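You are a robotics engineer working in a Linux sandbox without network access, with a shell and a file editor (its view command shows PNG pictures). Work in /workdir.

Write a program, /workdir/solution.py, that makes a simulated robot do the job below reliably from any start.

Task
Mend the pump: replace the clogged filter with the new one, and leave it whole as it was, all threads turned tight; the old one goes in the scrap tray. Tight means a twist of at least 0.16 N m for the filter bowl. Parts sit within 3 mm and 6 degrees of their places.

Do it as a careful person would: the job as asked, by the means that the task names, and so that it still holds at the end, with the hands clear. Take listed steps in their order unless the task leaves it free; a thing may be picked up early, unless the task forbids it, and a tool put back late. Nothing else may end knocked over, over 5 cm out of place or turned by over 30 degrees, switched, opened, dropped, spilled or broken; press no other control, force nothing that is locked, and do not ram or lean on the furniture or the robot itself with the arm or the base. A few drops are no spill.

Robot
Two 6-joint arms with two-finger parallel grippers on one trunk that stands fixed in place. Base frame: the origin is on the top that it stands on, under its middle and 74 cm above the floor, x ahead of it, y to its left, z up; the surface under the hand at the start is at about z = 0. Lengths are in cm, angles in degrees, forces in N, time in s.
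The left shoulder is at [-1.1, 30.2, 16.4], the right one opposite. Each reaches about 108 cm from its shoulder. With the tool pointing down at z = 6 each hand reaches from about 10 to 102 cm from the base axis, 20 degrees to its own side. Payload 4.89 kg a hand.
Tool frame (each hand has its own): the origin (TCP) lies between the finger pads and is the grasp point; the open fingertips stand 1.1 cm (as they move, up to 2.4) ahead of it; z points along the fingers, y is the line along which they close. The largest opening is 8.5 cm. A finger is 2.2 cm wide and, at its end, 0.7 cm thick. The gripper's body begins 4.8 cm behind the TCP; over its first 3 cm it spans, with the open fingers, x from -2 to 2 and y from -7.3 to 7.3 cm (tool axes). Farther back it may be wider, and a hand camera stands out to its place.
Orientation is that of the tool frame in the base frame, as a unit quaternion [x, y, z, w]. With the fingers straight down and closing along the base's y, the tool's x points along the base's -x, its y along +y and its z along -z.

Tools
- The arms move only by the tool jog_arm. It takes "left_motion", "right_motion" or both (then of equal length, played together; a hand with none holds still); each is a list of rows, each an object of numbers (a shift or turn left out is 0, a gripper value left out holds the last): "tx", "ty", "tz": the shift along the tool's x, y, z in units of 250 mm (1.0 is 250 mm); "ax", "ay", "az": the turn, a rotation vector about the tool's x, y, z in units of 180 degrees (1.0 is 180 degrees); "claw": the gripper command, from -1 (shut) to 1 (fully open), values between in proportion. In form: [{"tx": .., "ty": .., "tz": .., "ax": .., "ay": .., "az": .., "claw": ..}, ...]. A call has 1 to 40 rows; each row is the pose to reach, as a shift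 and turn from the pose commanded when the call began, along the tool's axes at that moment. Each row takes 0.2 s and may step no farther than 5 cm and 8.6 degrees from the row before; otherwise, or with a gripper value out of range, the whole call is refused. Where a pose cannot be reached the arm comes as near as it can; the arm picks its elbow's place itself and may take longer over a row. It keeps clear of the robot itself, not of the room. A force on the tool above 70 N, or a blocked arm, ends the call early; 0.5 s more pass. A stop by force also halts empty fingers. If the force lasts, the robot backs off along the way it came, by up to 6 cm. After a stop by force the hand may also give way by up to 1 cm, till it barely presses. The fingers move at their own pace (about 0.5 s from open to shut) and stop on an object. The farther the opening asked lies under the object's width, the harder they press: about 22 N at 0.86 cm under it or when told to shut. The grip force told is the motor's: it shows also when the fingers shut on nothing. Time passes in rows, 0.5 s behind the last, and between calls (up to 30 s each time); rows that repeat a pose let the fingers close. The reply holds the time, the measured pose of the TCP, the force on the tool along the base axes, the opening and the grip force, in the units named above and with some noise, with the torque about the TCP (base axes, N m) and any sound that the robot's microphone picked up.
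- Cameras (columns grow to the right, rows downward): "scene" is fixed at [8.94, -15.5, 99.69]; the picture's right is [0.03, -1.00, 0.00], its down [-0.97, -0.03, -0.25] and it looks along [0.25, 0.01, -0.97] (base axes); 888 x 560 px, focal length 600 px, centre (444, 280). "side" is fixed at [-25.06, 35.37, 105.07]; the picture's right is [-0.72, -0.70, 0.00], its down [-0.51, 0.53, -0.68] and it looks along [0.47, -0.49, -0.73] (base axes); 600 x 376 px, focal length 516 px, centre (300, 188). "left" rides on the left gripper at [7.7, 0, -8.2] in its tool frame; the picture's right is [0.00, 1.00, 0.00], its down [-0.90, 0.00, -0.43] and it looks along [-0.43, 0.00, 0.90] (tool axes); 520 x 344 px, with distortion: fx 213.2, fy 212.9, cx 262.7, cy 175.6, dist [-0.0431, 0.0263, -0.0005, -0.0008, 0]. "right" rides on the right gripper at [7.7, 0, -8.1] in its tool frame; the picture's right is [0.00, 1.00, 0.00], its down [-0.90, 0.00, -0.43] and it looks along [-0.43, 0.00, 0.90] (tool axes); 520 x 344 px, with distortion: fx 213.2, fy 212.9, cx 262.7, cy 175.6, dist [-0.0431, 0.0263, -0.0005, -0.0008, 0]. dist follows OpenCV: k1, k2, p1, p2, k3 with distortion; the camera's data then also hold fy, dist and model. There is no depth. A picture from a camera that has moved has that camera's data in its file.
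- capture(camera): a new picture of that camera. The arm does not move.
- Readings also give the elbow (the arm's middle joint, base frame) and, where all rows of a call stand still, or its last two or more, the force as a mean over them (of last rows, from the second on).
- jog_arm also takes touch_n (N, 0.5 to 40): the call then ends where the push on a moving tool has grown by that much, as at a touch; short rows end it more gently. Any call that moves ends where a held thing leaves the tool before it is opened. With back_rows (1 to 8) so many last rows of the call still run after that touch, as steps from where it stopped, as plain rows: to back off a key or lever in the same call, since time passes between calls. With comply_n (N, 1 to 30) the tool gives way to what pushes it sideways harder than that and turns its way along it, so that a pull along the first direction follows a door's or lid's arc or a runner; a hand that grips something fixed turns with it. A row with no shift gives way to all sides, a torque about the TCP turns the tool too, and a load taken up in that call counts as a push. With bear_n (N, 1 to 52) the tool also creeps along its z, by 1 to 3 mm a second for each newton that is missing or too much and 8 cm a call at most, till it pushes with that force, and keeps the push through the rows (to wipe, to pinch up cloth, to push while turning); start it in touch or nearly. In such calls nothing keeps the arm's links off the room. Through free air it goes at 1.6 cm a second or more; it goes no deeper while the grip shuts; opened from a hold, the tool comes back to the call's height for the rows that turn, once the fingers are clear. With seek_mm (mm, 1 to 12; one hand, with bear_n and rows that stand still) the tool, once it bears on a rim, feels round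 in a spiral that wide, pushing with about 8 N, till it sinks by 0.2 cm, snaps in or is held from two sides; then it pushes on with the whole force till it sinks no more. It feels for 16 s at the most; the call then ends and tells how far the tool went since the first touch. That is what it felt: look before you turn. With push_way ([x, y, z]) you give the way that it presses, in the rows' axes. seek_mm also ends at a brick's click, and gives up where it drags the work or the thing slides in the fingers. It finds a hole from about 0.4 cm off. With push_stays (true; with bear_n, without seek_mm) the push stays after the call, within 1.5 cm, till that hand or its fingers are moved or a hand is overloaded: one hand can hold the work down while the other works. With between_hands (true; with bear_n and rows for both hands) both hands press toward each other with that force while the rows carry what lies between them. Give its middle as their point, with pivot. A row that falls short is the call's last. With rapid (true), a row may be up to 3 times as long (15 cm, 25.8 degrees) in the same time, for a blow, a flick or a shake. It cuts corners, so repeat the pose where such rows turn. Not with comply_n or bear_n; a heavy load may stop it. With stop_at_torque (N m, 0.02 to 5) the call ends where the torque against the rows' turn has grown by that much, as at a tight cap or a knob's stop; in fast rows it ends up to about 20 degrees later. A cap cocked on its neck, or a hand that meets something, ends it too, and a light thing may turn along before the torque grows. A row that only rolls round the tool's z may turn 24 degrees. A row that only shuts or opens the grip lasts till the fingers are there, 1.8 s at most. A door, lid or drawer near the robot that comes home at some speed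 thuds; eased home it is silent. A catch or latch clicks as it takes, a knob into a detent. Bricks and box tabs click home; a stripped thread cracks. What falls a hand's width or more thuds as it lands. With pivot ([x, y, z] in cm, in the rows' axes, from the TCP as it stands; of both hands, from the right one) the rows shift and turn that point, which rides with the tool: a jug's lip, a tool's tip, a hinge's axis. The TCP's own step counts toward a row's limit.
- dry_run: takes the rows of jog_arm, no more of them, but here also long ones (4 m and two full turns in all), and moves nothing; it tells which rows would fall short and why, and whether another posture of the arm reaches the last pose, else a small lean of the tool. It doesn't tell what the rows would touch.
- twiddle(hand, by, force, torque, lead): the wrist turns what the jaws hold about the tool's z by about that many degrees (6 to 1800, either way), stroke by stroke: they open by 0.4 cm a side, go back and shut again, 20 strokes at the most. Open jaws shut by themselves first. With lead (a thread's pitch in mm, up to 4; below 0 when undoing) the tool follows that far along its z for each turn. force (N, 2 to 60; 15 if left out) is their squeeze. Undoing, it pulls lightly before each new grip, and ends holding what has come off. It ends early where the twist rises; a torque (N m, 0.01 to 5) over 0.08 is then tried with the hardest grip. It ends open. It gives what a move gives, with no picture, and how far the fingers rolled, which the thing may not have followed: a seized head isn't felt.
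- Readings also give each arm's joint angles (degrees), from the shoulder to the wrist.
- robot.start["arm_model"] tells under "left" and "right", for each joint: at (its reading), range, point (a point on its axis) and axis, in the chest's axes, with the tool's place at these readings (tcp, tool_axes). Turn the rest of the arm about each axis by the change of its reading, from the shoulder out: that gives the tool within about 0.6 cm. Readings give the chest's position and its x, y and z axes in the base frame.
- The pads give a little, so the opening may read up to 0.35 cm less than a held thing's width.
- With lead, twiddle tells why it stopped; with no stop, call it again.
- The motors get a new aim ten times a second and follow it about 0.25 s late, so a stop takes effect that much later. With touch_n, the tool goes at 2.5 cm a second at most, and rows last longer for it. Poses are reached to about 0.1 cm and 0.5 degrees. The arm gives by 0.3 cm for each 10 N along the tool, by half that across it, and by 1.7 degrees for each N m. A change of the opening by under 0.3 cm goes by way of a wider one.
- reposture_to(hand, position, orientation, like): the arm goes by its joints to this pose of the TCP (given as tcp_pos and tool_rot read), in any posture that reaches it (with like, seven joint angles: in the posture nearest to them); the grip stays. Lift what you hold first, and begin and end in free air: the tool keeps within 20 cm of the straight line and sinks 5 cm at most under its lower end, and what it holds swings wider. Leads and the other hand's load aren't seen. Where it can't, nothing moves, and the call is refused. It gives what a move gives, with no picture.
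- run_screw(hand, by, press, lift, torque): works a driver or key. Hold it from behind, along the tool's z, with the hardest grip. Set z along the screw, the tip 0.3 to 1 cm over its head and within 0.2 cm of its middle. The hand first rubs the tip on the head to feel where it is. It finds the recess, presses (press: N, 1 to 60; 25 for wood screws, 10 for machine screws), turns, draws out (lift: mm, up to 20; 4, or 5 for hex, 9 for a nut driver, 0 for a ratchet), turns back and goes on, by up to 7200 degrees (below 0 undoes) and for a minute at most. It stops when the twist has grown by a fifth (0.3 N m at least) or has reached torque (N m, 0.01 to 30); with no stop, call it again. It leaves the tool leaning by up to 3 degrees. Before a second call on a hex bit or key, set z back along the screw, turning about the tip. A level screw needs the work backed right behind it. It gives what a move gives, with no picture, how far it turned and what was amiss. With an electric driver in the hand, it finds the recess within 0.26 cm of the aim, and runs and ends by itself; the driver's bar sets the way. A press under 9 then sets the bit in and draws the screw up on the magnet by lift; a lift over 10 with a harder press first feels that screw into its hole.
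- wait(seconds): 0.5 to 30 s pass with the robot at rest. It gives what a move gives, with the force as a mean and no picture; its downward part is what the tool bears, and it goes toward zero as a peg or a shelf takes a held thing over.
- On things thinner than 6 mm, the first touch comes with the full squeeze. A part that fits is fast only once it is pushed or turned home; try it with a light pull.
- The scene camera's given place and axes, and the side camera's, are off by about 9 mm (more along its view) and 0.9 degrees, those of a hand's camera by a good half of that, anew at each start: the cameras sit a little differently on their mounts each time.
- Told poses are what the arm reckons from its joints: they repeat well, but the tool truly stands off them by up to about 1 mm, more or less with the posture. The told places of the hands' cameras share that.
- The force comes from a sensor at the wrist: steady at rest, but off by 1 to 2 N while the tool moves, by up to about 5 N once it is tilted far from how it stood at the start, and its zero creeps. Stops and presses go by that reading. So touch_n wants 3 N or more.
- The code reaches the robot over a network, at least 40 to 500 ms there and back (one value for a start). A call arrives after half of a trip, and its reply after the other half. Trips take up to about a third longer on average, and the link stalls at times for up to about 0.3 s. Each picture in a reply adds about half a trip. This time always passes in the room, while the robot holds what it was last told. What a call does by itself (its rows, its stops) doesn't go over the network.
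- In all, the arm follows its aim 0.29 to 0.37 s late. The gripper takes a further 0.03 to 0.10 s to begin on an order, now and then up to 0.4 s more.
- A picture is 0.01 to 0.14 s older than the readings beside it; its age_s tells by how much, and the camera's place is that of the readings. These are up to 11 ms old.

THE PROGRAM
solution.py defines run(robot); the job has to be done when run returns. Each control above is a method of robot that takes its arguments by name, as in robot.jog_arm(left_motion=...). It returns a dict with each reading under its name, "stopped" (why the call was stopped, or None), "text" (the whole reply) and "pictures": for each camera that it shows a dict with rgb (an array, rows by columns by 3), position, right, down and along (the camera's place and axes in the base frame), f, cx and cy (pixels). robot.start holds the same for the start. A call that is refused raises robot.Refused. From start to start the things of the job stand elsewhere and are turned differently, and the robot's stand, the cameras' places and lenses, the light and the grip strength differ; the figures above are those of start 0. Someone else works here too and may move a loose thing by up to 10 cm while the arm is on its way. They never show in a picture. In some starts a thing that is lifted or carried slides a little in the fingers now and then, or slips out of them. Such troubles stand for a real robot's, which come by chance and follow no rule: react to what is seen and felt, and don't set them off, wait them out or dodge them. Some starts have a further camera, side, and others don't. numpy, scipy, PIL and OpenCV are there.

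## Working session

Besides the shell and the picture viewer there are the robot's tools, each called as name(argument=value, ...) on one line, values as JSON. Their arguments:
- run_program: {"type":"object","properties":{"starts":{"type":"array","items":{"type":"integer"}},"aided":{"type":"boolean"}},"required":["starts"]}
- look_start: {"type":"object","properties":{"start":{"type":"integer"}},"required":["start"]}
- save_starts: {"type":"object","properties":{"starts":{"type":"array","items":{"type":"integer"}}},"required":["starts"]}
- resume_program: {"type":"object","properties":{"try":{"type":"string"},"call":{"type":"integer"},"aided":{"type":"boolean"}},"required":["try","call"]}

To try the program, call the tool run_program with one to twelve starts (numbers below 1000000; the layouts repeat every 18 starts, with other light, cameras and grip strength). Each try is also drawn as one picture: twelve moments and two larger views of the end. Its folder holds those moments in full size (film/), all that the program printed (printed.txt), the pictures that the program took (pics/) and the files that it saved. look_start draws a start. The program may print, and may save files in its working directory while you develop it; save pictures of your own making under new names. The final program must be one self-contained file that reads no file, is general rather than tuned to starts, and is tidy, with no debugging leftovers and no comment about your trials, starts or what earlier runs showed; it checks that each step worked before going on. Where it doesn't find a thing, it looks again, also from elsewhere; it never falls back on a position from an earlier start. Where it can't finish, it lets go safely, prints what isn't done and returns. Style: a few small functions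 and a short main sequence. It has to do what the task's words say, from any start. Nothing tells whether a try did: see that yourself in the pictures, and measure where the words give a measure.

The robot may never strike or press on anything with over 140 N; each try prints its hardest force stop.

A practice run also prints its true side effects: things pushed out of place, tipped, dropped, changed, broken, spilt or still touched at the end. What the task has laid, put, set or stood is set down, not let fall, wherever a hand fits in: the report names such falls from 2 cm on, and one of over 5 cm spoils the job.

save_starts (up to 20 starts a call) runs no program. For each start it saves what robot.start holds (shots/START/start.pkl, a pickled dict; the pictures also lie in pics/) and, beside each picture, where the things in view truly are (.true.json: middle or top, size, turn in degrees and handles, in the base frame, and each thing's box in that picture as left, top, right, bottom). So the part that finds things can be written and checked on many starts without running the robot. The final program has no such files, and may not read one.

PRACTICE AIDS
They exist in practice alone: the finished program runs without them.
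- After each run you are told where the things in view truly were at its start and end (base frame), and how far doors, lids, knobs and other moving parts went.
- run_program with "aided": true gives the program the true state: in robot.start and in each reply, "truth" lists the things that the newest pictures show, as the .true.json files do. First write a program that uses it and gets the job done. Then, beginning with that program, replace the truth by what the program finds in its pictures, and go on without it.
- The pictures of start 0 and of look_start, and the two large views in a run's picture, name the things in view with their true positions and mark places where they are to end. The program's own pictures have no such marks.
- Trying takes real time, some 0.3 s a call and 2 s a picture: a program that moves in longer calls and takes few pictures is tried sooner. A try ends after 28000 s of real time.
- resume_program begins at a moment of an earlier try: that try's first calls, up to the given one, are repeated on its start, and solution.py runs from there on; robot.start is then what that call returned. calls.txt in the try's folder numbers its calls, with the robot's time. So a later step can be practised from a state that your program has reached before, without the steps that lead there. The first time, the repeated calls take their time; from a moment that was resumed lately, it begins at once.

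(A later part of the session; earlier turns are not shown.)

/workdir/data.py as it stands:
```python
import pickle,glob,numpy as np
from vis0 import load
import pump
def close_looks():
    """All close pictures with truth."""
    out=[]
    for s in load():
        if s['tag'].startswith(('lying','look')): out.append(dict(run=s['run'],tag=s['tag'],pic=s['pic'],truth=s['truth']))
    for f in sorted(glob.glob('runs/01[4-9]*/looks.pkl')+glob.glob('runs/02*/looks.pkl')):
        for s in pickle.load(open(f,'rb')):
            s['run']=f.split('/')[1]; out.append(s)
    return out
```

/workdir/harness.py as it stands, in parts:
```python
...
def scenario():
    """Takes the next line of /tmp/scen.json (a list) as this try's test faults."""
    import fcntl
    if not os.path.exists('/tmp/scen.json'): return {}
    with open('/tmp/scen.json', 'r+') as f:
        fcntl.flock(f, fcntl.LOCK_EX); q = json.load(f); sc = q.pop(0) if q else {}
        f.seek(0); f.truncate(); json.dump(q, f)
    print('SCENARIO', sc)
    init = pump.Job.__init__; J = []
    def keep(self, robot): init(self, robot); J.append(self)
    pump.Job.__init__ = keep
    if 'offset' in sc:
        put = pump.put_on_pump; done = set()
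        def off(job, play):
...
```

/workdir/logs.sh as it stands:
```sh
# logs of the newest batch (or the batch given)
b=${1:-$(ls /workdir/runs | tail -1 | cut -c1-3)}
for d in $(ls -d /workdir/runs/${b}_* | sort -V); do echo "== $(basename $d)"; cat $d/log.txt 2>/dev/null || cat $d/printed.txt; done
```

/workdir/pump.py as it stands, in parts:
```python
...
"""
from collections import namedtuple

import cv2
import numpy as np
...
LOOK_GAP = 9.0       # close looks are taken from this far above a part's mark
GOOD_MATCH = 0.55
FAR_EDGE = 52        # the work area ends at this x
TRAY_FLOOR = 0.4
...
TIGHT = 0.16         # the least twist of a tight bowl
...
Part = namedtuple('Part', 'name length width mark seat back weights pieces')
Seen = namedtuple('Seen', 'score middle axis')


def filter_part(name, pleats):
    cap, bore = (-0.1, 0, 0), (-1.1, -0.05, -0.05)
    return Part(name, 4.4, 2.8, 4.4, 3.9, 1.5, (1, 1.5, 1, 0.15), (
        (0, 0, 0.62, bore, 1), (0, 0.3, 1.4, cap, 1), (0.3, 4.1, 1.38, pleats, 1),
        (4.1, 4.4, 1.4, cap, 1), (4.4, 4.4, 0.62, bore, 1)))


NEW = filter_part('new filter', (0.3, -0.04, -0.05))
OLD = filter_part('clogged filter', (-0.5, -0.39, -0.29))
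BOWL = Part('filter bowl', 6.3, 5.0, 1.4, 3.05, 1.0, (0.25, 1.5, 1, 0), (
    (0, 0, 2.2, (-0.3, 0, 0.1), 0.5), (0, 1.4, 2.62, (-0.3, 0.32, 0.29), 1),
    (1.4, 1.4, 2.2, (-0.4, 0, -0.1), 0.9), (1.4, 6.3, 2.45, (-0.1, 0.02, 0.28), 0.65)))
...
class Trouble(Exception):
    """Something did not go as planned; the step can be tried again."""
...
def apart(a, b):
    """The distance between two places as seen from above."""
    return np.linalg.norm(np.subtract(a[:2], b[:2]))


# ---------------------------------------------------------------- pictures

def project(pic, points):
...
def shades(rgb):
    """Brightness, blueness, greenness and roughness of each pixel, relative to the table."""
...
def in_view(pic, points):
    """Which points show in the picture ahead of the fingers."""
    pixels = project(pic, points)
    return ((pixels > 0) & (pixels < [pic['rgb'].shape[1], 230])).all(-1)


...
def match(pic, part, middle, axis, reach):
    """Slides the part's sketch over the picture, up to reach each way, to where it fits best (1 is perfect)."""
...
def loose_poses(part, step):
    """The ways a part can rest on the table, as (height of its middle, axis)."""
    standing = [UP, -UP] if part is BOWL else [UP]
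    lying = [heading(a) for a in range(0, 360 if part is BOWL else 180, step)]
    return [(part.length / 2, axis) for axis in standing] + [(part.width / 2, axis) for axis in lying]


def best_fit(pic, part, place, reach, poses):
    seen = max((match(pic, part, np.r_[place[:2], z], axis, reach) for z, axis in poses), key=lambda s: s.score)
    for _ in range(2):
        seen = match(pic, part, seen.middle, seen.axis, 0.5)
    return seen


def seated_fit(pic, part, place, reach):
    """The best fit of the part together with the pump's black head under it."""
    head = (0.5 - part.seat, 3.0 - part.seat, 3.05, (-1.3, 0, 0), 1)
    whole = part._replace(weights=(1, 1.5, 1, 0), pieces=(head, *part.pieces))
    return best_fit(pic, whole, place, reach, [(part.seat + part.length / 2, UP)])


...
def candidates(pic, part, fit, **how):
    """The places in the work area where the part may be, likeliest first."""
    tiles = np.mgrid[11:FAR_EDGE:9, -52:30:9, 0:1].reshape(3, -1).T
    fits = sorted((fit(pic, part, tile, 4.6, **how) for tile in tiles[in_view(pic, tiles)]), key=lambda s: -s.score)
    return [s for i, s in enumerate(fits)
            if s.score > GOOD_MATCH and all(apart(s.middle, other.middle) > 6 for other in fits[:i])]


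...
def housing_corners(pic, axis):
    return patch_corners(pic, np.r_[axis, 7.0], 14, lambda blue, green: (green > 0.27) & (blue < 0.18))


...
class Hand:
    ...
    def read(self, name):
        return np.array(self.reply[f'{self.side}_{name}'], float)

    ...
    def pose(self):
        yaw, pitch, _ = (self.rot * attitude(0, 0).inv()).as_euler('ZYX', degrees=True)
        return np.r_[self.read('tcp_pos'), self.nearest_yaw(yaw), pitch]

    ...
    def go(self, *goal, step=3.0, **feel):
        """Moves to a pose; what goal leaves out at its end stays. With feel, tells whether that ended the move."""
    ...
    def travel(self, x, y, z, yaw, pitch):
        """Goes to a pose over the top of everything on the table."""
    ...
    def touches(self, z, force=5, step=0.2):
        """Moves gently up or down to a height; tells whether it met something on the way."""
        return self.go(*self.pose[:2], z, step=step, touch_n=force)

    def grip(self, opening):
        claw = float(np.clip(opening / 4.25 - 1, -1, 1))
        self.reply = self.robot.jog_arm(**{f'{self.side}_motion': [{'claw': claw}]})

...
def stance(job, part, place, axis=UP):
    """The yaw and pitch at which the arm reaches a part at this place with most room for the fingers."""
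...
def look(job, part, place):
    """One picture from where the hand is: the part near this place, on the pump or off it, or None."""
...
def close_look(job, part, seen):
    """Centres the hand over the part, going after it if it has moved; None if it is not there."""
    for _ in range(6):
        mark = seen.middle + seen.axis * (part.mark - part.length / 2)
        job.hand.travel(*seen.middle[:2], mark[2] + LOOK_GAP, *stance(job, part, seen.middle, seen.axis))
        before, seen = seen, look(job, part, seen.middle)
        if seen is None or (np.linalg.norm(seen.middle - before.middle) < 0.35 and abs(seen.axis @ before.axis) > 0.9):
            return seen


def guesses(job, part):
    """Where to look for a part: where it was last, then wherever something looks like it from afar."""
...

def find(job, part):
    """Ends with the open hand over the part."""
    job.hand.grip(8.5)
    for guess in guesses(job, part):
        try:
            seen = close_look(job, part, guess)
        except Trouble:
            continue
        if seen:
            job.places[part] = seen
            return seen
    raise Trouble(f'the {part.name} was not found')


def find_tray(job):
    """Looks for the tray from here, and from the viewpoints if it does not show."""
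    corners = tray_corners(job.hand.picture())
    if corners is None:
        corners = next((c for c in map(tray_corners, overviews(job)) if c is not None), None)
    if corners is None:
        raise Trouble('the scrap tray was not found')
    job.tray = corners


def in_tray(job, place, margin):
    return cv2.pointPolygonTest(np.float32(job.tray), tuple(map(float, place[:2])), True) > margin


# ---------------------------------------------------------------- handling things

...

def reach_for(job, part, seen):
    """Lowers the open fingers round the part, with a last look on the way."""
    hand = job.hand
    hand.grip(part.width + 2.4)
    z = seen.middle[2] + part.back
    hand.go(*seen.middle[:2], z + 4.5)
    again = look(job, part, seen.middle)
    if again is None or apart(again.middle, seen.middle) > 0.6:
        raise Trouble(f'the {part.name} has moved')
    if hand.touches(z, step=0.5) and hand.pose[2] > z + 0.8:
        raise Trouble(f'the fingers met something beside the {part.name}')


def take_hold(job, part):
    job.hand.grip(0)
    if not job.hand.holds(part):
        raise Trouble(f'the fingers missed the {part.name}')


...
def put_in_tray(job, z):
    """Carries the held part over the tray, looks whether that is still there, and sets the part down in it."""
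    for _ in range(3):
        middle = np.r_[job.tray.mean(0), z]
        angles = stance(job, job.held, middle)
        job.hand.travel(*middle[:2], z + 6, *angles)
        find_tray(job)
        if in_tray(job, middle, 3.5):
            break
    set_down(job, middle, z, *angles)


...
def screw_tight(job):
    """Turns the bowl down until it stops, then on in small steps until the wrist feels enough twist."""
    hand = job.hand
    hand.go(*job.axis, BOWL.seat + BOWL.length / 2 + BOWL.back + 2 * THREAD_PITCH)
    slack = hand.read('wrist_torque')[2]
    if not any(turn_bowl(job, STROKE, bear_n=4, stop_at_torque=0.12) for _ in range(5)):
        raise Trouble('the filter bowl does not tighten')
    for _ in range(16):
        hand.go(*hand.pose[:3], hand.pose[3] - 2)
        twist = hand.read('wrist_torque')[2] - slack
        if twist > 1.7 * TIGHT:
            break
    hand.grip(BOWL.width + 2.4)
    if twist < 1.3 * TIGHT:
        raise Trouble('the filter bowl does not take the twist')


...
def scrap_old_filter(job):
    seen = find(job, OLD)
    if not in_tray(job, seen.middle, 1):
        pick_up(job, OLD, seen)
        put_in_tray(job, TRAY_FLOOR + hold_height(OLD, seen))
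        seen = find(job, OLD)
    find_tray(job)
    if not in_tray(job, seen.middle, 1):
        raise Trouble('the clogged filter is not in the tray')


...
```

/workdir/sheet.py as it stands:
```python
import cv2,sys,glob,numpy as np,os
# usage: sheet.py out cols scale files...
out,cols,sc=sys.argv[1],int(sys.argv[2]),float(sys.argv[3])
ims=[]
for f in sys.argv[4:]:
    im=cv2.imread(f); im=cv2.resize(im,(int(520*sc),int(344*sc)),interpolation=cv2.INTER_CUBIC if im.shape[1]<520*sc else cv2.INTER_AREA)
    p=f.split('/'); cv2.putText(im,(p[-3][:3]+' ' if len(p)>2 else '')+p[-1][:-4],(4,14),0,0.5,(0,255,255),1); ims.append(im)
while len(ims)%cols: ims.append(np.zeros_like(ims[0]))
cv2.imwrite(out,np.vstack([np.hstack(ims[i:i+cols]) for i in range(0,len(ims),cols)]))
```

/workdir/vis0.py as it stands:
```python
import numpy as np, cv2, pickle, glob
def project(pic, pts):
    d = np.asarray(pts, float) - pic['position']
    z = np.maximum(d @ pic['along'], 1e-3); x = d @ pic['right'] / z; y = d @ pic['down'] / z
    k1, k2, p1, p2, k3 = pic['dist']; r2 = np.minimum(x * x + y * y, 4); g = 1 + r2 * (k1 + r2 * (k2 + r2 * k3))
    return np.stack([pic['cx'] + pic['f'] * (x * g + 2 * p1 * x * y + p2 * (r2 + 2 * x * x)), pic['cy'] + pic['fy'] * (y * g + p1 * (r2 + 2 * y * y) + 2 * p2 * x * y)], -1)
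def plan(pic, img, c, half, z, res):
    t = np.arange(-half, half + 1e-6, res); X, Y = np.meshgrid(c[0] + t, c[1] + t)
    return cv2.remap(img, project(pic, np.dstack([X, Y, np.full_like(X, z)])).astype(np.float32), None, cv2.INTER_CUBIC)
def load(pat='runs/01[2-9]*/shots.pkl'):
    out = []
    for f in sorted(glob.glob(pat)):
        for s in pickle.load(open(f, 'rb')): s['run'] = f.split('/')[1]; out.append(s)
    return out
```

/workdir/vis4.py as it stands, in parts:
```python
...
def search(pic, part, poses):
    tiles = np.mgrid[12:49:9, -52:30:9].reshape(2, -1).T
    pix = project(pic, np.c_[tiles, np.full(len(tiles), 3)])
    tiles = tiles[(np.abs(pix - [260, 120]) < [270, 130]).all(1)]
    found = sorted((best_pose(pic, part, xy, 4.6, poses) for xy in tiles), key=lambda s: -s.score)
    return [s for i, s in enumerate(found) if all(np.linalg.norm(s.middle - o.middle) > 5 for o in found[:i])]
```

```bash
cd /workdir && python3 - <<'E'
s=open('pump.py').read()
def rep(a,b,n=1):
    global s
    assert s.count(a)==n,(a,s.count(a))
    s=s.replace(a,b)
rep("(1, 1.5, 1, 0.15)","(1, 1.5, 1, 0.2)")
open('pump.py','w').write(s)
E
cat > /tmp/o.py <<'E'
import sys; sys.path.insert(0,'/workdir')
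import pickle,glob,time
from vis0 import load
from pump import *
np.set_printoptions(precision=1, suppress=True, linewidth=200)
P=[(s['run'],s['tag'],s['pic'],s['truth']) for s in load() if s['tag'].startswith('over')][::2]
for f in sorted(glob.glob('runs/01[678]*/looks.pkl')):
    L=[(f.split('/')[1],s['tag'],s['pic'],s['truth']) for s in pickle.load(open(f,'rb')) if s['tag']=='overviews']
    P+=L[:7] if 'start31' in f else L[:1] if '016' in f else L[1:2]
AX=np.array([27.5,-16])
p=P[0][2]; p['shades']=shades(p['rgb']); H=housing_corners(p,AX); print(H)
body=cv2.convexHull(np.float32(np.vstack([H,H+(H.mean(0)-AX)*0.8])))
for run,tag,p,T in P:
    p['shades']=shades(p['rgb']); out=''
    for part in (NEW,OLD,BOWL):
        t=T.get(part.name)
        if not t or t['centre'][2]>4 or not in_view(p,np.array(t['centre'])) or (part is not NEW and t['tilt']<45): continue
        c=candidates(p,part,best_fit,poses=loose_poses(part,30))
        c=[s for s in c if apart(s.middle,AX)>3.5 and cv2.pointPolygonTest(body,tuple(map(float,s.middle[:2])),True)<0.5-part.width/2]
        out+=f" | {part.name[:3]} {t['tilt']}: "+' '.join(f"*{s.score:.2f}" if apart(s.middle,t['centre'])<2.5 else f"{s.score:.2f}@{s.middle[0]:.0f},{s.middle[1]:.0f}" for s in c[:3])
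    print(run[:3],run[9:],out); del p['shades']
E
time python3 /tmp/o.py
```

```text
[[ 35.8 -20. ]
 [ 40.  -20. ]
 [ 40.  -12.5]
 [ 35.8 -12.5]]
012 20  | new 0: *0.86 0.75@8,-49 0.74@51,7
012 20  | new 90: *0.85 0.73@28,23 0.67@24,-21 | clo 90: *0.94 0.57@11,-22 | fil 93: *0.93
012 25  | new 90: *0.86 0.76@6,-47 0.73@6,-2 | clo 90: *0.90 0.62@43,-42 0.56@35,-30 | fil 93: *0.88 0.68@34,-14
012 27  | new 0: *0.83 0.80@47,-11 0.77@5,-37
012 27  | new 0: *0.77 0.67@25,-11 0.66@25,-25 | clo 90: *0.95 0.69@25,16 | fil 93: *0.90
013 18  | new 90: *0.86 0.76@5,-37 0.75@51,-18 | clo 90: *0.90 0.58@35,-46 | fil 93: 0.62@33,-18 *0.62
013 19  | new 0: *0.79 0.74@52,-14 0.71@6,-2
013 19  | clo 90: *0.96 | fil 92: *0.93
013 23  | new 0: 0.78@47,-12 0.78@6,-38 *0.76 | clo 90: *0.92 0.63@26,-44 0.60@25,-30 | fil 92: *0.87 0.60@34,-18
013 24  | new 0: *0.85 0.77@5,-37 0.75@51,-18
013 24  | new 90: *0.81 0.72@27,22 0.70@46,-11 | clo 90: *0.94 | fil 92: *0.89
013 26  | new 90: *0.80 0.77@6,-39 0.76@53,-4 | clo 90: *0.93 0.66@32,-31 0.65@28,-47 | fil 93: *0.89 0.70@33,-14
013 28  | new 0: *0.85 0.76@7,-37 0.75@7,-2
013 28  | new 0: *0.77 0.74@51,-13 0.70@29,23 | clo 90: *0.94 0.59@14,-14 | fil 92: *0.90
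013 34  | new 90: *0.82 0.73@6,-37 0.72@48,-31 | clo 90: *0.95 0.64@28,-45 0.57@34,-41 | fil 93: 0.88@39,7 0.68@33,-13
013 35  | new 0: 0.74@50,-21 0.72@48,8 0.72@7,-3
013 35  | clo 90: *0.93 | fil 92: *0.92
016 1  | new 0: 0.75@52,-16 *0.75 0.74@7,-48
016 10  | new 0: *0.82 0.80@46,-11 0.78@50,-17
016 13  | new 0: *0.87 0.77@7,-40 0.75@7,-2
016 17  | new 0: 0.82@46,-11 0.76@6,-2 0.75@49,-20
016 2  | new 0: *0.84 0.76@8,-49 0.74@6,-2
016 3  | new 0: *0.80 0.77@46,-12 0.74@8,-38
016 5  | new 0: *0.78 0.77@7,-40 0.75@50,-21
016 6  | new 0: *0.89 0.76@8,-48 0.76@53,-5
017 2  | new 0: *0.84 0.75@6,-2 0.74@8,-49 | clo 90: *0.89 0.63@25,5 0.56@13,-32
018 16  | new 0: *0.82 0.79@46,-12 0.77@51,-2 | fil 180: *0.89 0.62@33,-18
018 21  | new 0: *0.83 0.74@47,-33 0.74@7,-2 | fil 93: *0.90 0.66@33,-13
018 29  | new 0: *0.82 0.77@53,-1 0.75@7,-2 | clo 90: *0.94 0.71@21,-2 0.64@46,-43
018 30  | new 90: *0.77 0.73@7,-37 0.72@6,-2
018 31  | new 0: *0.87 0.75@6,-2 0.73@49,-34
018 31  | new 80: 0.76@7,-2 *0.76 0.72@49,-34
018 31  | new 80: 0.71@50,-51 0.69@46,-11 0.58@24,-8
018 31  | new 80: 0.76@24,-10 0.74@18,8 0.73@49,32
018 31 
018 31  | new 80: 0.71@6,1 0.66@7,35 *0.65
018 31  | new 80: 0.72@9,-40 0.71@7,-56 *0.69
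018 32 
real	3m3.472s
user	3m2.927s
sys	0m0.529s
```

```bash
cd /workdir && python3 - <<'E'
s=open('pump.py').read()
def rep(a,b,n=1):
    global s
    assert s.count(a)==n,(a,s.count(a))
    s=s.replace(a,b)
rep("GOOD_MATCH = 0.55\n","FAIR_MATCH, SURE_MATCH = 0.55, 0.75\n")
s=s.replace("GOOD_MATCH","FAIR_MATCH")
rep('''    tiles = np.mgrid[11:FAR_EDGE:9''','''    part = part._replace(weights=(*part.weights[:3], 0))    # from afar, every small thing looks rough
    tiles = np.mgrid[11:FAR_EDGE:9''')
rep('''def find(job, part):
    """Ends with the open hand over the part."""
    job.hand.grip(8.5)
    for guess in guesses(job, part):
        try:
            seen = close_look(job, part, guess)
        except Trouble:
            continue
        if seen:
            job.places[part] = seen
            return seen
    raise Trouble(f'the {part.name} was not found')
''','''def find(job, part):
    """Ends with the open hand over the part. A doubtful match is taken only if nothing fits better."""
    job.hand.grip(8.5)
    sightings = []
    for seen in filter(None, (close_look(job, part, guess) for guess in guesses(job, part))):
        if seen.score > SURE_MATCH:
            break
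        sightings.append(seen)
    else:
        seen = sightings and close_look(job, part, max(sightings, key=lambda s: s.score))
    if not seen:
        raise Trouble(f'the {part.name} was not found')
    job.places[part] = seen
    return seen
''')
rep('''        job.hand.travel(*seen.middle[:2], mark[2] + LOOK_GAP, *stance(job, part, seen.middle, seen.axis))
''','''        angles = stance(job, part, seen.middle, seen.axis)
        if angles is None:
            return None
        job.hand.travel(*seen.middle[:2], mark[2] + LOOK_GAP, *angles)
''')
open('pump.py','w').write(s)
E
grep -n "stance(" pump.py
cat > /tmp/c.py <<'E'
import sys; sys.path.insert(0,'/workdir')
from pump import *
from data import *
np.set_printoptions(precision=2, suppress=True, linewidth=220)
R={}
for s in close_looks():
    if s['tag']!='look': continue
    for part in (NEW,OLD,BOWL):
        t=s['truth'].get(part.name)
        if not t or t['centre'][2]>4 or apart(t['centre'],s['pose'])>0.8: continue
        p=s['pic']; p['shades']=shades(p['rgb'])
        f=best_fit(p,part,np.array(t['centre']),1,loose_poses(part,15)); rv=match(p,OLD if part is NEW else NEW,f.middle,f.axis,0.5)
        far=s['pose'][2]>10
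        R.setdefault((part.name,t['tilt']>45,far),[]).append((f.score,f.score-rv.score,apart(f.middle,t['centre']))); del p['shades']
for k in sorted(R):
    a=np.array(R[k]); print(k,len(a),'low',np.sort(a[:,0])[:5],'med',np.median(a[:,0]).round(2),'lead',a[:,1].min().round(2),'err',a[:,2].mean().round(2),a[:,2].max().round(2))
E
python3 /tmp/c.py
```

```text
331:def stance(job, part, place, axis=UP):
381:        angles = stance(job, part, seen.middle, seen.axis)
489:    set_down(job, spot, z, stance(job, part, spot + UP * z)[0], job.hand.pose[4])
496:        angles = stance(job, job.held, middle)
('clogged filter', False, np.True_) 21 low [0.79 0.79 0.8  0.81 0.82] med 0.83 lead 0.16 err 0.23 0.44
('clogged filter', True, np.False_) 3 low [0.77 0.89 0.94] med 0.89 lead 0.41 err 0.16 0.29
('clogged filter', True, np.True_) 11 low [0.78 0.8  0.8  0.8  0.81] med 0.82 lead 0.43 err 0.23 0.47
('filter bowl', False, np.False_) 28 low [0.86 0.86 0.86 0.87 0.87] med 0.89 lead 0.64 err 0.16 0.28
('filter bowl', False, np.True_) 31 low [0.87 0.87 0.87 0.87 0.88] med 0.9 lead 0.62 err 0.14 0.27
('filter bowl', True, np.False_) 4 low [0.82 0.9  0.91 0.91] med 0.91 lead 0.77 err 0.41 0.57
('filter bowl', True, np.True_) 8 low [0.83 0.9  0.9  0.9  0.91] med 0.91 lead 0.71 err 0.4 0.52
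('new filter', False, np.False_) 28 low [0.73 0.76 0.77 0.79 0.79] med 0.83 lead 0.14 err 0.19 0.57
('new filter', False, np.True_) 46 low [0.74 0.75 0.76 0.76 0.78] med 0.85 lead 0.05 err 0.13 0.35
('new filter', True, np.False_) 6 low [0.66 0.67 0.67 0.68 0.75] med 0.68 lead 0.13 err 0.23 0.29
('new filter', True, np.True_) 21 low [0.66 0.67 0.67 0.68 0.68] med 0.72 lead 0.27 err 0.3 0.43
```

```bash
cd /workdir && python3 - <<'E'
s=open('pump.py').read()
def rep(a,b,n=1):
    global s
    assert s.count(a)==n,(a,s.count(a))
    s=s.replace(a,b)
rep("0.55, 0.75\n","0.55, 0.72\n")
i=s.index('def find(job, part):'); j=s.index('def find_tray(job):')
s=s[:i]+'''def search(job, part):
    """Looks closely at one guess after another. A doubtful match is taken only if nothing fits better."""
    doubtful = []
    for guess in guesses(job, part):
        seen = close_look(job, part, guess)
        if seen and seen.score > SURE_MATCH:
            return seen
        if seen:
            doubtful.append(seen)
    return close_look(job, part, max(doubtful, key=by_score)) if doubtful else None


def find(job, part):
    """Ends with the open hand over the part."""
    job.hand.grip(8.5)
    seen = search(job, part)
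    if seen is None:
        raise Trouble(f'the {part.name} was not found')
    job.places[part] = seen
    return seen


'''+s[j:]
rep('''        angles = stance(job, part, seen.middle, seen.axis)
        if angles is None:
            return None
''','''        try:
            angles = stance(job, part, seen.middle, seen.axis)
        except Trouble:
            return None
''')
rep("key=lambda s: s.score)","key=by_score)")
rep("key=lambda s: -s.score)","key=by_score)[::-1]")
rep("from collections import namedtuple\n","from collections import namedtuple\nfrom operator import attrgetter\n")
rep("Seen = namedtuple('Seen', 'score middle axis')\n","Seen = namedtuple('Seen', 'score middle axis')\nby_score = attrgetter('score')\n")
rep('''def in_tray(job, place, margin):
    return cv2.pointPolygonTest(np.float32(job.tray), tuple(map(float, place[:2])), True) > margin


''','')
rep('''# ---------------------------------------------------------------- pictures
''','''def depth_in(corners, place):
    """How far a place lies inside an outline; below 0 if outside."""
    return cv2.pointPolygonTest(np.float32(corners), tuple(map(float, place[:2])), True)


# ---------------------------------------------------------------- pictures
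''')
rep("if in_tray(job, middle, 3.5):","if depth_in(job.tray, middle) > 3.5:")
rep("if not in_tray(job, seen.middle, 1):","if depth_in(job.tray, seen.middle) < 1:",2)
rep('''    if seen.score > max(FAIR_MATCH, rival.score) and apart(seen.middle, job.axis) > 3.5:
''','''    beside_pump = apart(seen.middle, job.axis) > 3.5 and depth_in(job.housing, seen.middle) < 0
    if beside_pump and seen.score > max(FAIR_MATCH, rival.score):
''')
rep('''    hand.go(*seen.middle[:2], z + 4.5)
    again = look(job, part, seen.middle)
    if again is None''','''    hand.go(*seen.middle[:2])
    again = None if hand.touches(z + 4.5, step=0.5) else look(job, part, seen.middle)
    if again is None''')
rep("if twist > 1.7 * TIGHT:","if twist > 1.6 * TIGHT:")
open('pump.py','w').write(s)
E
cat > /tmp/c.py <<'E'
import sys; sys.path.insert(0,'/workdir')
from pump import *
from data import *
np.set_printoptions(precision=2, suppress=True, linewidth=220)
R={}
V=[((0.3,-0.04,-0.05),(-0.5,-0.39,-0.29)),((0.2,-0.04,-0.05),(-0.5,-0.39,-0.29)),((0.3,-0.04,-0.05),(-0.25,-0.39,-0.29)),((0.2,-0.06,-0.08),(-0.3,-0.39,-0.29))]
for s in close_looks():
    if s['tag']!='look': continue
    for part in (NEW,OLD):
        t=s['truth'].get(part.name)
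        if not t or apart(t['centre'],s['pose'])>0.8 or t['centre'][2]>7: continue
        if t['centre'][2]>4 and s['truth']['filter bowl']['centre'][2]>5: continue
        p=s['pic']; p['shades']=shades(p['rgb']); c=np.array(t['centre']); row=[]
        if c[2]<4: f=best_fit(p,part,c,1,loose_poses(part,15))
        for a,b in V:
            n,o=filter_part('n',a),filter_part('o',b)
            if part is OLD: n,o=o,n
            x,y=[(match(p,q,f.middle,f.axis,0.5) if c[2]<4 else seated_fit(p,q,c,1)).score for q in (n,o)]
            row.append((x,x-y))
        R.setdefault((part.name,'seated' if c[2]>4 else 'lying' if t['tilt']>45 else 'up'),[]).append(row); del p['shades']
for k in sorted(R):
    a=np.array(R[k]); print(k,len(a),'low',a[:,:,0].min(0),'lead min',a[:,:,1].min(0),'5%',np.percentile(a[:,:,1],10,axis=0))
E
python3 /tmp/c.py
```

```text
('clogged filter', 'lying') 14 low [0.77 0.77 0.77 0.77] lead min [0.41 0.41 0.41 0.37] 5% [0.44 0.44 0.44 0.39]
('clogged filter', 'seated') 48 low [0.68 0.68 0.66 0.66] lead min [0.15 0.14 0.13 0.11] 5% [0.15 0.14 0.13 0.12]
('clogged filter', 'up') 21 low [0.79 0.79 0.78 0.78] lead min [0.16 0.15 0.15 0.12] 5% [0.16 0.15 0.15 0.13]
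('new filter', 'lying') 27 low [0.66 0.64 0.66 0.64] lead min [0.13 0.14 0.12 0.17] 5% [0.15 0.15 0.14 0.18]
('new filter', 'seated') 1 low [0.86 0.86 0.86 0.87] lead min [0.11 0.11 0.08 0.09] 5% [0.11 0.11 0.08 0.09]
('new filter', 'up') 74 low [0.73 0.74 0.73 0.74] lead min [0.05 0.08 0.05 0.08] 5% [0.13 0.15 0.11 0.13]
```

```bash
cd /workdir && python3 - <<'E'
s=open('pump.py').read()
def rep(a,b,n=1):
    global s
    assert s.count(a)==n,(a,s.count(a))
    s=s.replace(a,b)
rep("'new filter', (0.3, -0.04","'new filter', (0.2, -0.04")
i=s.index('def reach_for('); j=s.index('def take_hold(')
s=s[:i]+'''def lower_fingers(job, z):
    if job.hand.touches(z, step=0.5) and job.hand.pose[2] > z + 0.8:
        raise Trouble('the fingers met something on their way down')


def reach_for(job, part, seen):
    """Lowers the open fingers round the part, with a last look on the way."""
    z = seen.middle[2] + part.back
    job.hand.grip(part.width + 2.4)
    job.hand.go(*seen.middle[:2])
    lower_fingers(job, z + 4.5)
    again = look(job, part, seen.middle)
    if again is None or apart(again.middle, seen.middle) > 0.6:
        raise Trouble(f'the {part.name} is not where it was seen')
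    lower_fingers(job, z)


'''+s[j:]
open('pump.py','w').write(s)
h=open('harness.py').read()
h=h.replace("q = json.load(f); sc = q.pop(0) if q else {}","q = json.load(f); tray = SPY.T.get('pump scrap top', {}); tray = tray.get('top') or tray.get('centre') or [0, 0]; q.sort(key=lambda s: pump.apart(s['tray'], tray) if 'tray' in s else 1.0); sc = q.pop(0) if q else {}")
open('harness.py','w').write(h)
E
python3 -c "
import json;print([t for t in json.load(open('/workdir/shots/12/pics/000_scene.true.json')) if 'scrap top' in str(t)])" | cut -c1-400
cat > /tmp/scen.json <<'E'
[{"tray":[33.1,-37.0],"drop":[["new",1,0.95,5]]},{"tray":[39.4,-43.1],"drop":[["new",1,0.7,35]]},{"drop":[["new",1,0.9,-10]]},{"drop":[["new",1,0.8,10]]},{"drop":[["clog",1,0.03,8]]},{"drop":[["filter",2,0.93,8]]},{"drop":[["clog",1,0.5,-12],["new",1,0.55,20]]},{"drop":[["filter",1,0.04,0]]}]
E
```

```text
[]
```

run_program(starts=[30,31,37,38,39,41,42,53], aided=true)

```text
start 30: the program ran to its end; ended at 437 s after 229 calls; force stops 0; side effects: none; picture: runs/019_start30/film.png
truly, at the start (base frame, cm): new filter middle [27.9, 0.6, 2.2], turned 101.0 degrees; filter bowl middle [27.5, -16.0, 6.2], turned -90.0 degrees; clogged filter middle [27.5, -16.0, 6.1], turned -90.0 degrees; pump scrap top [33.1, -37.0, 0.4], turned -80.0 degrees; leaflet middle [60.3, -24.2, 13.3], turned -98.0 degrees; safety goggles middle [64.5, -66.0, 3.7], turned -100.0 degrees; scrap tray middle [33.1, -37.0, 1.6], turned -80.0 degrees; spanner middle [6.5, -60.0, 0.4], turned -99.0 degrees
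truly, at the end (base frame, cm): new filter middle [27.5, -15.9, 6.1], turned 74.0 degrees; filter bowl middle [27.5, -16.0, 6.2], turned -166.0 degrees; clogged filter middle [33.2, -36.8, 2.6], turned -40.0 degrees; pump scrap top [33.1, -37.0, 0.4], turned -80.0 degrees; bolt middle [10.5, 4.0, 0.9], turned -98.0 degrees; scrap tray middle [33.1, -37.0, 1.6], turned -80.0 degrees; leaflet middle [60.3, -24.2, 13.3], turned -98.0 degrees

start 31: the program ran to its end; ended at 402 s after 285 calls; force stops 0; side effects: none; picture: runs/019_start31/film.png
truly, at the start (base frame, cm): new filter middle [27.5, 10.0, 2.2], turned 117.0 degrees; filter bowl middle [27.5, -16.0, 6.2], turned -90.0 degrees; clogged filter middle [27.5, -16.0, 6.1], turned -90.0 degrees; pump scrap top [39.4, -43.1, 0.4], turned -124.0 degrees; safety goggles middle [64.5, -66.0, 3.7], turned -100.0 degrees; scrap tray middle [39.4, -43.1, 1.6], turned -124.0 degrees; leaflet middle [65.3, -21.8, 13.3], turned -91.0 degrees; bolt middle [10.5, 4.0, 0.9], turned -98.0 degrees
truly, at the end (base frame, cm): new filter middle [27.4, -16.0, 6.1], turned 178.0 degrees; filter bowl middle [27.5, -16.0, 6.2], turned 24.0 degrees; clogged filter middle [40.1, -44.6, 2.6], turned 179.0 degrees; pump scrap top [39.4, -43.1, 0.4], turned -124.0 degrees; bolt middle [10.5, 4.0, 0.9], turned -98.0 degrees; scrap tray middle [39.4, -43.1, 1.6], turned -124.0 degrees

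start 37: the program ran to its end; ended at 463 s after 270 calls; force stops 0; side effects: none; picture: runs/019_start37/film.png
truly, at the start (base frame, cm): new filter middle [30.4, -24.3, 2.2], turned -99.0 degrees; filter bowl middle [27.5, -16.0, 6.2], turned -90.0 degrees; clogged filter middle [27.5, -16.0, 6.1], turned -90.0 degrees; pump scrap top [35.6, -37.5, 0.4], turned -108.0 degrees; safety goggles middle [64.5, -66.0, 3.7], turned -100.0 degrees; scrap tray middle [35.6, -37.5, 1.6], turned -108.0 degrees; leaflet middle [62.7, -12.2, 13.3], turned -90.0 degrees
truly, at the end (base frame, cm): new filter middle [27.5, -16.1, 6.1], turned -102.0 degrees; filter bowl middle [27.5, -16.0, 6.2], turned 21.0 degrees; clogged filter middle [34.9, -37.1, 2.6], turned -135.0 degrees; pump scrap top [35.6, -37.5, 0.4], turned -108.0 degrees; bolt middle [10.5, 4.0, 0.9], turned -98.0 degrees; scrap tray middle [35.6, -37.5, 1.6], turned -108.0 degrees; leaflet middle [62.7, -12.2, 13.3], turned -90.0 degrees

start 38: the program ran to its end; ended at 417 s after 224 calls; force stops 0; side effects: none; picture: runs/019_start38/film.png
truly, at the start (base frame, cm): new filter middle [24.7, 5.3, 2.2], turned 20.0 degrees; filter bowl middle [27.5, -16.0, 6.2], turned -90.0 degrees; clogged filter middle [27.5, -16.0, 6.1], turned -90.0 degrees; pump scrap top [15.7, -25.7, 0.4], turned -90.0 degrees; leaflet middle [62.5, -23.5, 13.3], turned -91.0 degrees; safety goggles middle [64.5, -66.0, 3.7], turned -100.0 degrees; scrap tray middle [15.7, -25.7, 1.6], turned -90.0 degrees
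truly, at the end (base frame, cm): new filter middle [27.5, -15.9, 6.1], turned 79.0 degrees; filter bowl middle [27.5, -16.0, 6.2], turned 23.0 degrees; clogged filter middle [15.4, -25.5, 2.6], turned -126.0 degrees; pump scrap top [15.7, -25.7, 0.4], turned -90.0 degrees; scrap tray middle [15.7, -25.7, 1.6], turned -90.0 degrees; bolt middle [10.5, 4.0, 0.9], turned -98.0 degrees; leaflet middle [62.5, -23.5, 13.3], turned -91.0 degrees

start 39: the program ran to its end; ended at 399 s after 238 calls; force stops 0; side effects: pump filter is still touched; picture: runs/019_start39/film.png
truly, at the start (base frame, cm): new filter middle [19.2, -23.0, 2.2], turned -71.0 degrees; filter bowl middle [27.5, -16.0, 6.2], turned -90.0 degrees; clogged filter middle [27.5, -16.0, 6.1], turned -90.0 degrees; pump scrap top [29.2, -36.0, 0.4], turned -77.0 degrees; leaflet middle [64.9, -8.6, 13.3], turned -93.0 degrees; safety goggles middle [64.5, -66.0, 3.7], turned -100.0 degrees; torch middle [64.5, 32.0, 2.2], turned -76.0 degrees
truly, at the end (base frame, cm): new filter middle [19.5, 15.1, 4.3], turned -56.0 degrees; filter bowl middle [30.5, 2.1, 3.2], turned 17.0 degrees; clogged filter middle [29.7, -34.9, 2.6], turned -120.0 degrees; pump scrap top [29.2, -36.0, 0.4], turned -77.0 degrees; bolt middle [10.5, 4.0, 0.9], turned -98.0 degrees

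start 41: the program ran to its end; ended at 207 s after 121 calls; force stops 0; side effects: pump clogged was dropped, not set down; picture: runs/019_start41/film.png
truly, at the start (base frame, cm): new filter middle [23.6, -23.7, 2.2], turned -32.0 degrees; filter bowl middle [27.5, -16.0, 6.2], turned -90.0 degrees; clogged filter middle [27.5, -16.0, 6.1], turned -90.0 degrees; pump scrap top [26.6, -36.8, 0.4], turned -111.0 degrees; leaflet middle [60.5, -20.6, 13.3], turned -95.0 degrees; scrap tray middle [26.6, -36.8, 1.6], turned -111.0 degrees; bolt middle [10.5, 4.0, 0.9], turned -98.0 degrees
truly, at the end (base frame, cm): new filter middle [23.5, -23.8, 2.2], turned -32.0 degrees; filter bowl middle [30.6, 2.0, 3.2], turned 16.0 degrees; clogged filter middle [28.0, -25.5, 1.4], turned -95.0 degrees; pump scrap top [26.6, -36.8, 0.4], turned -111.0 degrees; scrap tray middle [26.6, -36.8, 1.6], turned -111.0 degrees; leaflet middle [60.5, -20.6, 13.3], turned -95.0 degrees; bolt middle [10.5, 4.0, 0.9], turned -98.0 degrees

start 42: the program ran to its end; ended at 425 s after 205 calls; force stops 0; side effects: none; picture: runs/019_start42/film.png
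truly, at the start (base frame, cm): new filter middle [18.5, -10.6, 2.2], turned -126.0 degrees; filter bowl middle [27.5, -16.0, 6.2], turned -90.0 degrees; clogged filter middle [27.5, -16.0, 6.1], turned -90.0 degrees; pump scrap top [36.4, -38.9, 0.4], turned -97.0 degrees; safety goggles middle [64.5, -66.0, 3.7], turned -100.0 degrees; leaflet middle [61.5, -24.7, 13.3], turned -92.0 degrees; scrap tray middle [36.4, -38.9, 1.6], turned -97.0 degrees; bolt middle [10.5, 4.0, 0.9], turned -98.0 degrees
truly, at the end (base frame, cm): new filter middle [27.4, -16.0, 6.1], turned 149.0 degrees; filter bowl middle [27.5, -16.0, 6.2], turned -9.0 degrees; clogged filter middle [35.9, -38.2, 2.6], turned -136.0 degrees; pump scrap top [36.4, -38.9, 0.4], turned -97.0 degrees; bolt middle [10.5, 4.0, 0.9], turned -98.0 degrees; scrap tray middle [36.4, -38.9, 1.6], turned -97.0 degrees; leaflet middle [61.5, -24.7, 13.3], turned -92.0 degrees

start 53: the program ran to its end; ended at 389 s after 230 calls; force stops 0; side effects: pump filter is still touched; picture: runs/019_start53/film.png
truly, at the start (base frame, cm): new filter middle [43.3, -28.5, 2.2], turned -154.0 degrees; filter bowl middle [27.5, -16.0, 6.2], turned -90.0 degrees; clogged filter middle [27.5, -16.0, 6.1], turned -90.0 degrees; pump scrap top [24.9, -36.6, 0.4], turned -91.0 degrees; safety goggles middle [64.5, -66.0, 3.7], turned -100.0 degrees; leaflet middle [61.4, -9.6, 13.3], turned -96.0 degrees; scrap tray middle [24.9, -36.6, 1.6], turned -91.0 degrees
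truly, at the end (base frame, cm): new filter middle [19.2, 15.0, 5.5], turned -118.0 degrees; filter bowl middle [30.4, 1.9, 3.2], turned 29.0 degrees; clogged filter middle [24.9, -36.0, 2.6], turned -141.0 degrees; pump scrap top [24.9, -36.6, 0.4], turned -91.0 degrees; bolt middle [10.5, 4.0, 0.9], turned -98.0 degrees
```

```bash
cd /workdir; sh logs.sh 019 | grep -v -e 'feel_top' -e centre_on -e SOUND -e '^END' -e NONE | sed -e 's/ft hand).*\[\(.*\)/ \1/' -e 's/ in hand.*//' | cut -c1-170; cat /tmp/scen.json
```

```text
== 019_start30
SCENARIO {'drop': [['filter', 1, 0.04, 0]]}
   [50 120s] new filter: [27.9, 0.6, 2.2]->[27.1, 2.2, 2.2] tilt 0->0
   [50 120s] filter bowl: [27.8, -14.3, 12.8]->[32.6, 1.1, 2.7] tilt 4->93
   [51 122s] filter bowl: [32.6, 1.1, 2.7]->[34.6, 0.6, 2.6] tilt 93->93
remove_bowl: TEST DROP
[59 129s] look filter bowl 0.56 ax [-0. -1.  0.] err [ -1.62 -20.03  -0.1 ] z 10.4 yaw 83
   [94 191s] filter bowl: [32.6, 15.9, 2.6]->[32.2, 15.8, 2.6] tilt 93->93
   [96 195s] filter bowl: [32.2, 15.8, 2.6]->[32.6, 16.0, 2.6] tilt 93->93
   [97 196s] filter bowl: [32.6, 16.0, 2.6]->[32.7, 15.4, 4.6] tilt 93->106
   [98 200s] filter bowl: [32.7, 15.4, 4.6]->[31.6, 18.9, 5.4] tilt 106->18
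   [101 205s] filter bowl: [31.6, 19.0, 3.8]->[32.0, 17.9, 3.2] tilt 18->0
   [177 322s] filter bowl: [32.6, 16.2, 3.2]->[31.8, 8.6, 3.2] tilt 0->0
   [178 322s] filter bowl: [31.8, 8.6, 3.2]->[31.6, 6.2, 3.2] tilt 0->0
[178 322s] look filter bowl 0.55 ax [-0.26  0.97  0.  ] err [-1.75  7.53 -0.7 ] z 10.5 yaw -57
[183 328s] look filter bowl 0.67 ax [-0. -0. -1.] err [-0.8   3.1  -0.05] z 11.5 yaw -75
[223 426s] screw_tight ['N-197/7.62', 'N-197/7.26', 'Y-75/7.01', 0.16, 0.17, 0.18, 0.21, 0.2, 0.27]
The pump is mended.
== 019_start31
SCENARIO {'drop': [['clog', 1, 0.5, -12], ['new', 1, 0.55, 20]]}
   [49 119s] filter bowl: [27.4, -16.1, 13.2]->[36.4, 0.1, 12.9] tilt 0->0
   [89 152s] clogged filter: [27.4, -16.0, 12.8]->[32.4, -27.8, 2.2] tilt 0->0
scrap_old_filter: TEST DROP
   [132 187s] clogged filter: [32.5, -27.8, 12.7]->[39.2, -44.4, 12.7] tilt 0->12
   [137 195s] clogged filter: [39.3, -44.4, 2.8]->[40.1, -44.6, 2.6] tilt 12->0
[162 205s] look clogged filter 0.78 ax [0. 0. 1.] err [ 0.11 -0.49 -0.4 ] z 13.4 yaw -68
[188 218s] look new filter 0.89 ax [0. 0. 1.] err [ 0.05 -0.48  0.  ] z 13.4 yaw -68
[195 226s] look new filter 0.81 ax [0. 0. 1.] err [ 0.08 -0.59  0.  ] z 8.2 yaw -68
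   [200 236s] new filter: [27.3, 10.0, 12.7]->[27.2, -3.8, 12.9] tilt 1->20
   [201 238s] new filter: [27.2, -3.8, 12.9]->[26.7, -2.5, 2.2] tilt 20->0
fit_new_filter: TEST DROP
[217 256s] look new filter 0.74 ax [0. 0. 1.] err [-0.31 -0.63  0.  ] z 8.3 yaw -113
   seek [ 27.67 -16.35   7.61 -57.8   -0.15]  0.19, -0.26, -1.79]']
   [234 291s] filter bowl: [36.4, 0.0, 3.2]->[42.5, 0.9, 3.2] tilt 0->0
   [235 291s] filter bowl: [42.5, 0.9, 3.2]->[43.7, 1.1, 3.2] tilt 0->0
[235 291s] look filter bowl 0.67 ax [-0. -0. -1.] err [-2.08  0.85 -0.05] z 10.4 yaw -58
   [254 322s] filter bowl: [27.3, -15.8, 10.1]->[27.4, -15.9, 6.9] tilt 0->3
   [255 324s] filter bowl: [27.4, -15.9, 6.9]->[27.5, -16.0, 6.8] tilt 3->0
[279 392s] screw_tight ['N-198/7.63', 'N-198/7.31', 'Y-62/7.07', 0.17, 0.18, 0.21, 0.22, 0.19, -0.01, 0.2, -0.02, 0.24, 1.31]
The pump is mended.
== 019_start37
SCENARIO {'drop': [['new', 1, 0.8, 10]]}
   [94 184s] new filter: [30.4, -24.2, 12.7]->[28.1, -17.4, 12.8] tilt 0->10
   [95 186s] new filter: [28.1, -17.4, 12.8]->[32.7, -26.1, 1.4] tilt 10->90
fit_new_filter: TEST DROP
[104 194s] look new filter 0.64 ax [0. 0. 1.] err [-1.19  4.01  0.8 ] z 13.5 yaw -67
[126 220s] look new filter 0.67 ax [0. 1. 0.] err [-26.73  25.53   0.  ] z 10.4 yaw -180
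   [188 285s] new filter: [32.7, -26.1, 1.4]->[32.5, -26.4, 1.4] tilt 90->90
   [194 296s] new filter: [16.8, 12.1, 12.6]->[16.7, 12.1, 4.8] tilt 90->88
   [200 310s] new filter: [17.3, 12.8, 4.5]->[15.8, 11.0, 5.0] tilt 91->1
[264 453s] screw_tight ['N-197/7.55', 'N-197/7.29', 'Y-70/7.18', 0.18, 0.14, 0.19, 0.24, 0.2, 0.26]
The pump is mended.
== 019_start38
SCENARIO {'tray': [39.4, -43.1], 'drop': [['new', 1, 0.7, 35]]}
   [87 168s] new filter: [24.7, 5.3, 2.2]->[34.1, 2.8, 2.2] tilt 0->0
fit_new_filter: the new filter is not where it was seen
   [108 197s] new filter: [34.1, 2.8, 12.6]->[28.6, -9.8, 12.9] tilt 0->35
   [109 199s] new filter: [28.6, -9.8, 12.9]->[33.4, -1.5, 1.4] tilt 35->90
fit_new_filter: TEST DROP
   [142 246s] new filter: [33.4, -1.5, 1.4]->[33.1, -1.7, 1.5] tilt 90->89
   [150 260s] new filter: [18.4, 0.2, 1.4]->[18.8, -0.4, 1.4] tilt 89->90
   [152 264s] new filter: [18.8, -0.4, 1.4]->[18.5, 0.2, 1.4] tilt 90->90
   [154 268s] new filter: [19.2, 0.6, 4.7]->[17.4, -0.6, 5.0] tilt 90->180
   seek [ 27.58 -16.09   7.63 -57.23   0.86]  0.09, -0.07, -1.53]']
[218 407s] screw_tight ['N-197/7.61', 'N-197/7.27', 'Y-63/6.94', 0.19, 0.08, 0.08, 0.13, 0.25]
The pump is mended.
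== 019_start39
SCENARIO {'tray': [33.1, -37.0], 'drop': [['new', 1, 0.95, 5]]}
   [48 129s] filter bowl: [27.6, -15.6, 8.3]->[27.6, -15.6, 11.8] tilt 2->3
   [52 137s] filter bowl: [30.6, 2.2, 3.3]->[30.5, 2.1, 3.2] tilt 3->0
   [93 203s] new filter: [19.2, -22.9, 12.7]->[27.2, -16.2, 12.6] tilt 0->4
   [94 204s] new filter: [27.2, -16.2, 12.6]->[19.3, -21.0, 1.4] tilt 4->90
fit_new_filter: TEST DROP
   [222 371s] new filter: [18.4, 13.8, 1.4]->[19.1, 13.2, 1.4] tilt 90->90
   [224 374s] new filter: [19.1, 13.2, 1.4]->[18.4, 13.9, 1.4] tilt 90->91
   [226 380s] new filter: [17.8, 13.3, 4.6]->[19.5, 15.1, 4.9] tilt 91->1
fit_new_filter: the new filter found no rest at [18.5 14.1  0. ]
let_go: the new filter found no rest at [18.5 14.1  0. ]
let_go: the new filter found no rest at [18.5 14.1  0. ]
let_go: the new filter found no rest at [18.5 14.1  0. ]
Not done: fit_new_filter, fit_bowl, stand_back
== 019_start41
SCENARIO {'drop': [['clog', 1, 0.03, 8]]}
   [49 115s] filter bowl: [27.5, -16.0, 13.1]->[30.6, 2.0, 12.7] tilt 0->0
   [67 142s] clogged filter: [27.5, -16.0, 12.7]->[27.4, -16.8, 12.7] tilt 0->8
   [68 144s] clogged filter: [27.4, -16.8, 12.7]->[28.0, -25.9, 1.4] tilt 8->90
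   [69 145s] clogged filter: [28.0, -25.9, 1.4]->[28.0, -25.5, 1.4] tilt 90->90
scrap_old_filter: TEST DROP
scrap_old_filter: the fingers met something on their way down
scrap_old_filter: the fingers met something on their way down
scrap_old_filter: the fingers met something on their way down
scrap_old_filter: the fingers met something on their way down
Not done: scrap_old_filter, fit_new_filter, fit_bowl, stand_back
== 019_start42
SCENARIO {'drop': [['filter', 2, 0.93, 8]]}
   seek [ 27.26 -15.8    7.65 -57.23  -0.36]  -0.04, 0.13, -1.59]']
   [111 225s] filter bowl: [30.1, 1.7, 5.2]->[30.1, 1.7, 12.4] tilt 0->1
   [112 227s] filter bowl: [30.1, 1.7, 12.4]->[27.4, -14.6, 12.4] tilt 1->8
   [113 228s] filter bowl: [27.4, -14.6, 12.4]->[25.0, 1.5, 2.6] tilt 8->92
   [114 230s] filter bowl: [25.0, 1.5, 2.6]->[25.9, 1.7, 2.6] tilt 92->93
fit_bowl: TEST DROP
   [149 289s] filter bowl: [30.4, 1.9, 2.6]->[30.6, 1.6, 2.6] tilt 92->93
   [151 294s] filter bowl: [30.6, 1.6, 2.6]->[30.4, 2.0, 2.5] tilt 93->93
   [153 299s] filter bowl: [31.1, 2.5, 6.6]->[30.0, 1.7, 6.1] tilt 93->3
[199 414s] screw_tight ['N-197/7.62', 'N-197/7.27', 'Y-56/7.10', 0.13, 0.15, 0.14, 0.21, 0.12, 0.25, 0.26, 0.31]
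The pump is mended.
== 019_start53
SCENARIO {'drop': [['new', 1, 0.9, -10]]}
   [94 198s] STOP stopped in row 7 (left hand): the held thing left the tool; the commanded pose is now the measured one
   [94 198s] new filter: [43.2, -28.5, 12.7]->[44.7, -24.4, 1.4] tilt 0->90
fit_new_filter: stopped in row 7 (left hand): the held thing left the tool; the commanded pose is now the measured one
[107 217s] look new filter 0.64 ax [-0.26  0.97  0.  ] err [6.54 5.96 0.  ] z 10.4 yaw 30
[112 225s] look new filter 0.63 ax [0. 0. 1.] err [2.2  3.67 0.8 ] z 10.5 yaw -75
[116 230s] look new filter 0.57 ax [0.5  0.87 0.  ] err [5.8  6.51 0.  ] z 13.4 yaw -45
[120 236s] look new filter 0.62 ax [0. 0. 1.] err [3.03 3.62 0.8 ] z 10.4 yaw -120
[124 242s] look new filter 0.56 ax [0. 1. 0.] err [5.71 5.85 0.  ] z 13.5 yaw -30
[128 247s] look new filter 0.63 ax [0. 0. 1.] err [2.4  3.81 0.8 ] z 10.4 yaw -90
   [218 372s] new filter: [17.9, 13.7, 4.7]->[19.3, 15.0, 5.2] tilt 89->178
fit_new_filter: the new filter found no rest at [18.5 14.1  0. ]
let_go: the new filter found no rest at [18.5 14.1  0. ]
let_go: the new filter found no rest at [18.5 14.1  0. ]
let_go: the new filter found no rest at [18.5 14.1  0. ]
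Not done: fit_new_filter, fit_bowl, stand_back
[]
```

```bash
cd /workdir && tail -22 runs/019_start39/calls.txt | cut -c1-260; ls runs/019_start39/film; python3 sheet.py my/a.png 2 1.3 $(ls runs/019_start39/film/* | tail -2) $(ls runs/019_start41/film/* | tail -2)
```

```text
217 358.0 s dry_run
218 360.0 s jog_arm
219 363.6 s jog_arm
220 365.4 s jog_arm
221 369.8 s jog_arm
222 371.1 s jog_arm
223 373.2 s jog_arm
224 374.5 s jog_arm
225 376.1 s jog_arm
226 379.9 s jog_arm
227 381.2 s jog_arm
228 382.9 s jog_arm
229 383.5 s dry_run
230 384.9 s jog_arm
231 387.9 s jog_arm
232 388.5 s dry_run
233 389.9 s jog_arm
234 393.1 s jog_arm
235 393.8 s dry_run
236 395.2 s jog_arm
237 398.0 s jog_arm
238 398.3 s capture
00_0s.png
01_18s.png
02_44s.png
03_59s.png
04_97s.png
05_136s.png
06_164s.png
07_206s.png
08_234s.png
09_278s.png
10_349s.png
11_399s.png
```

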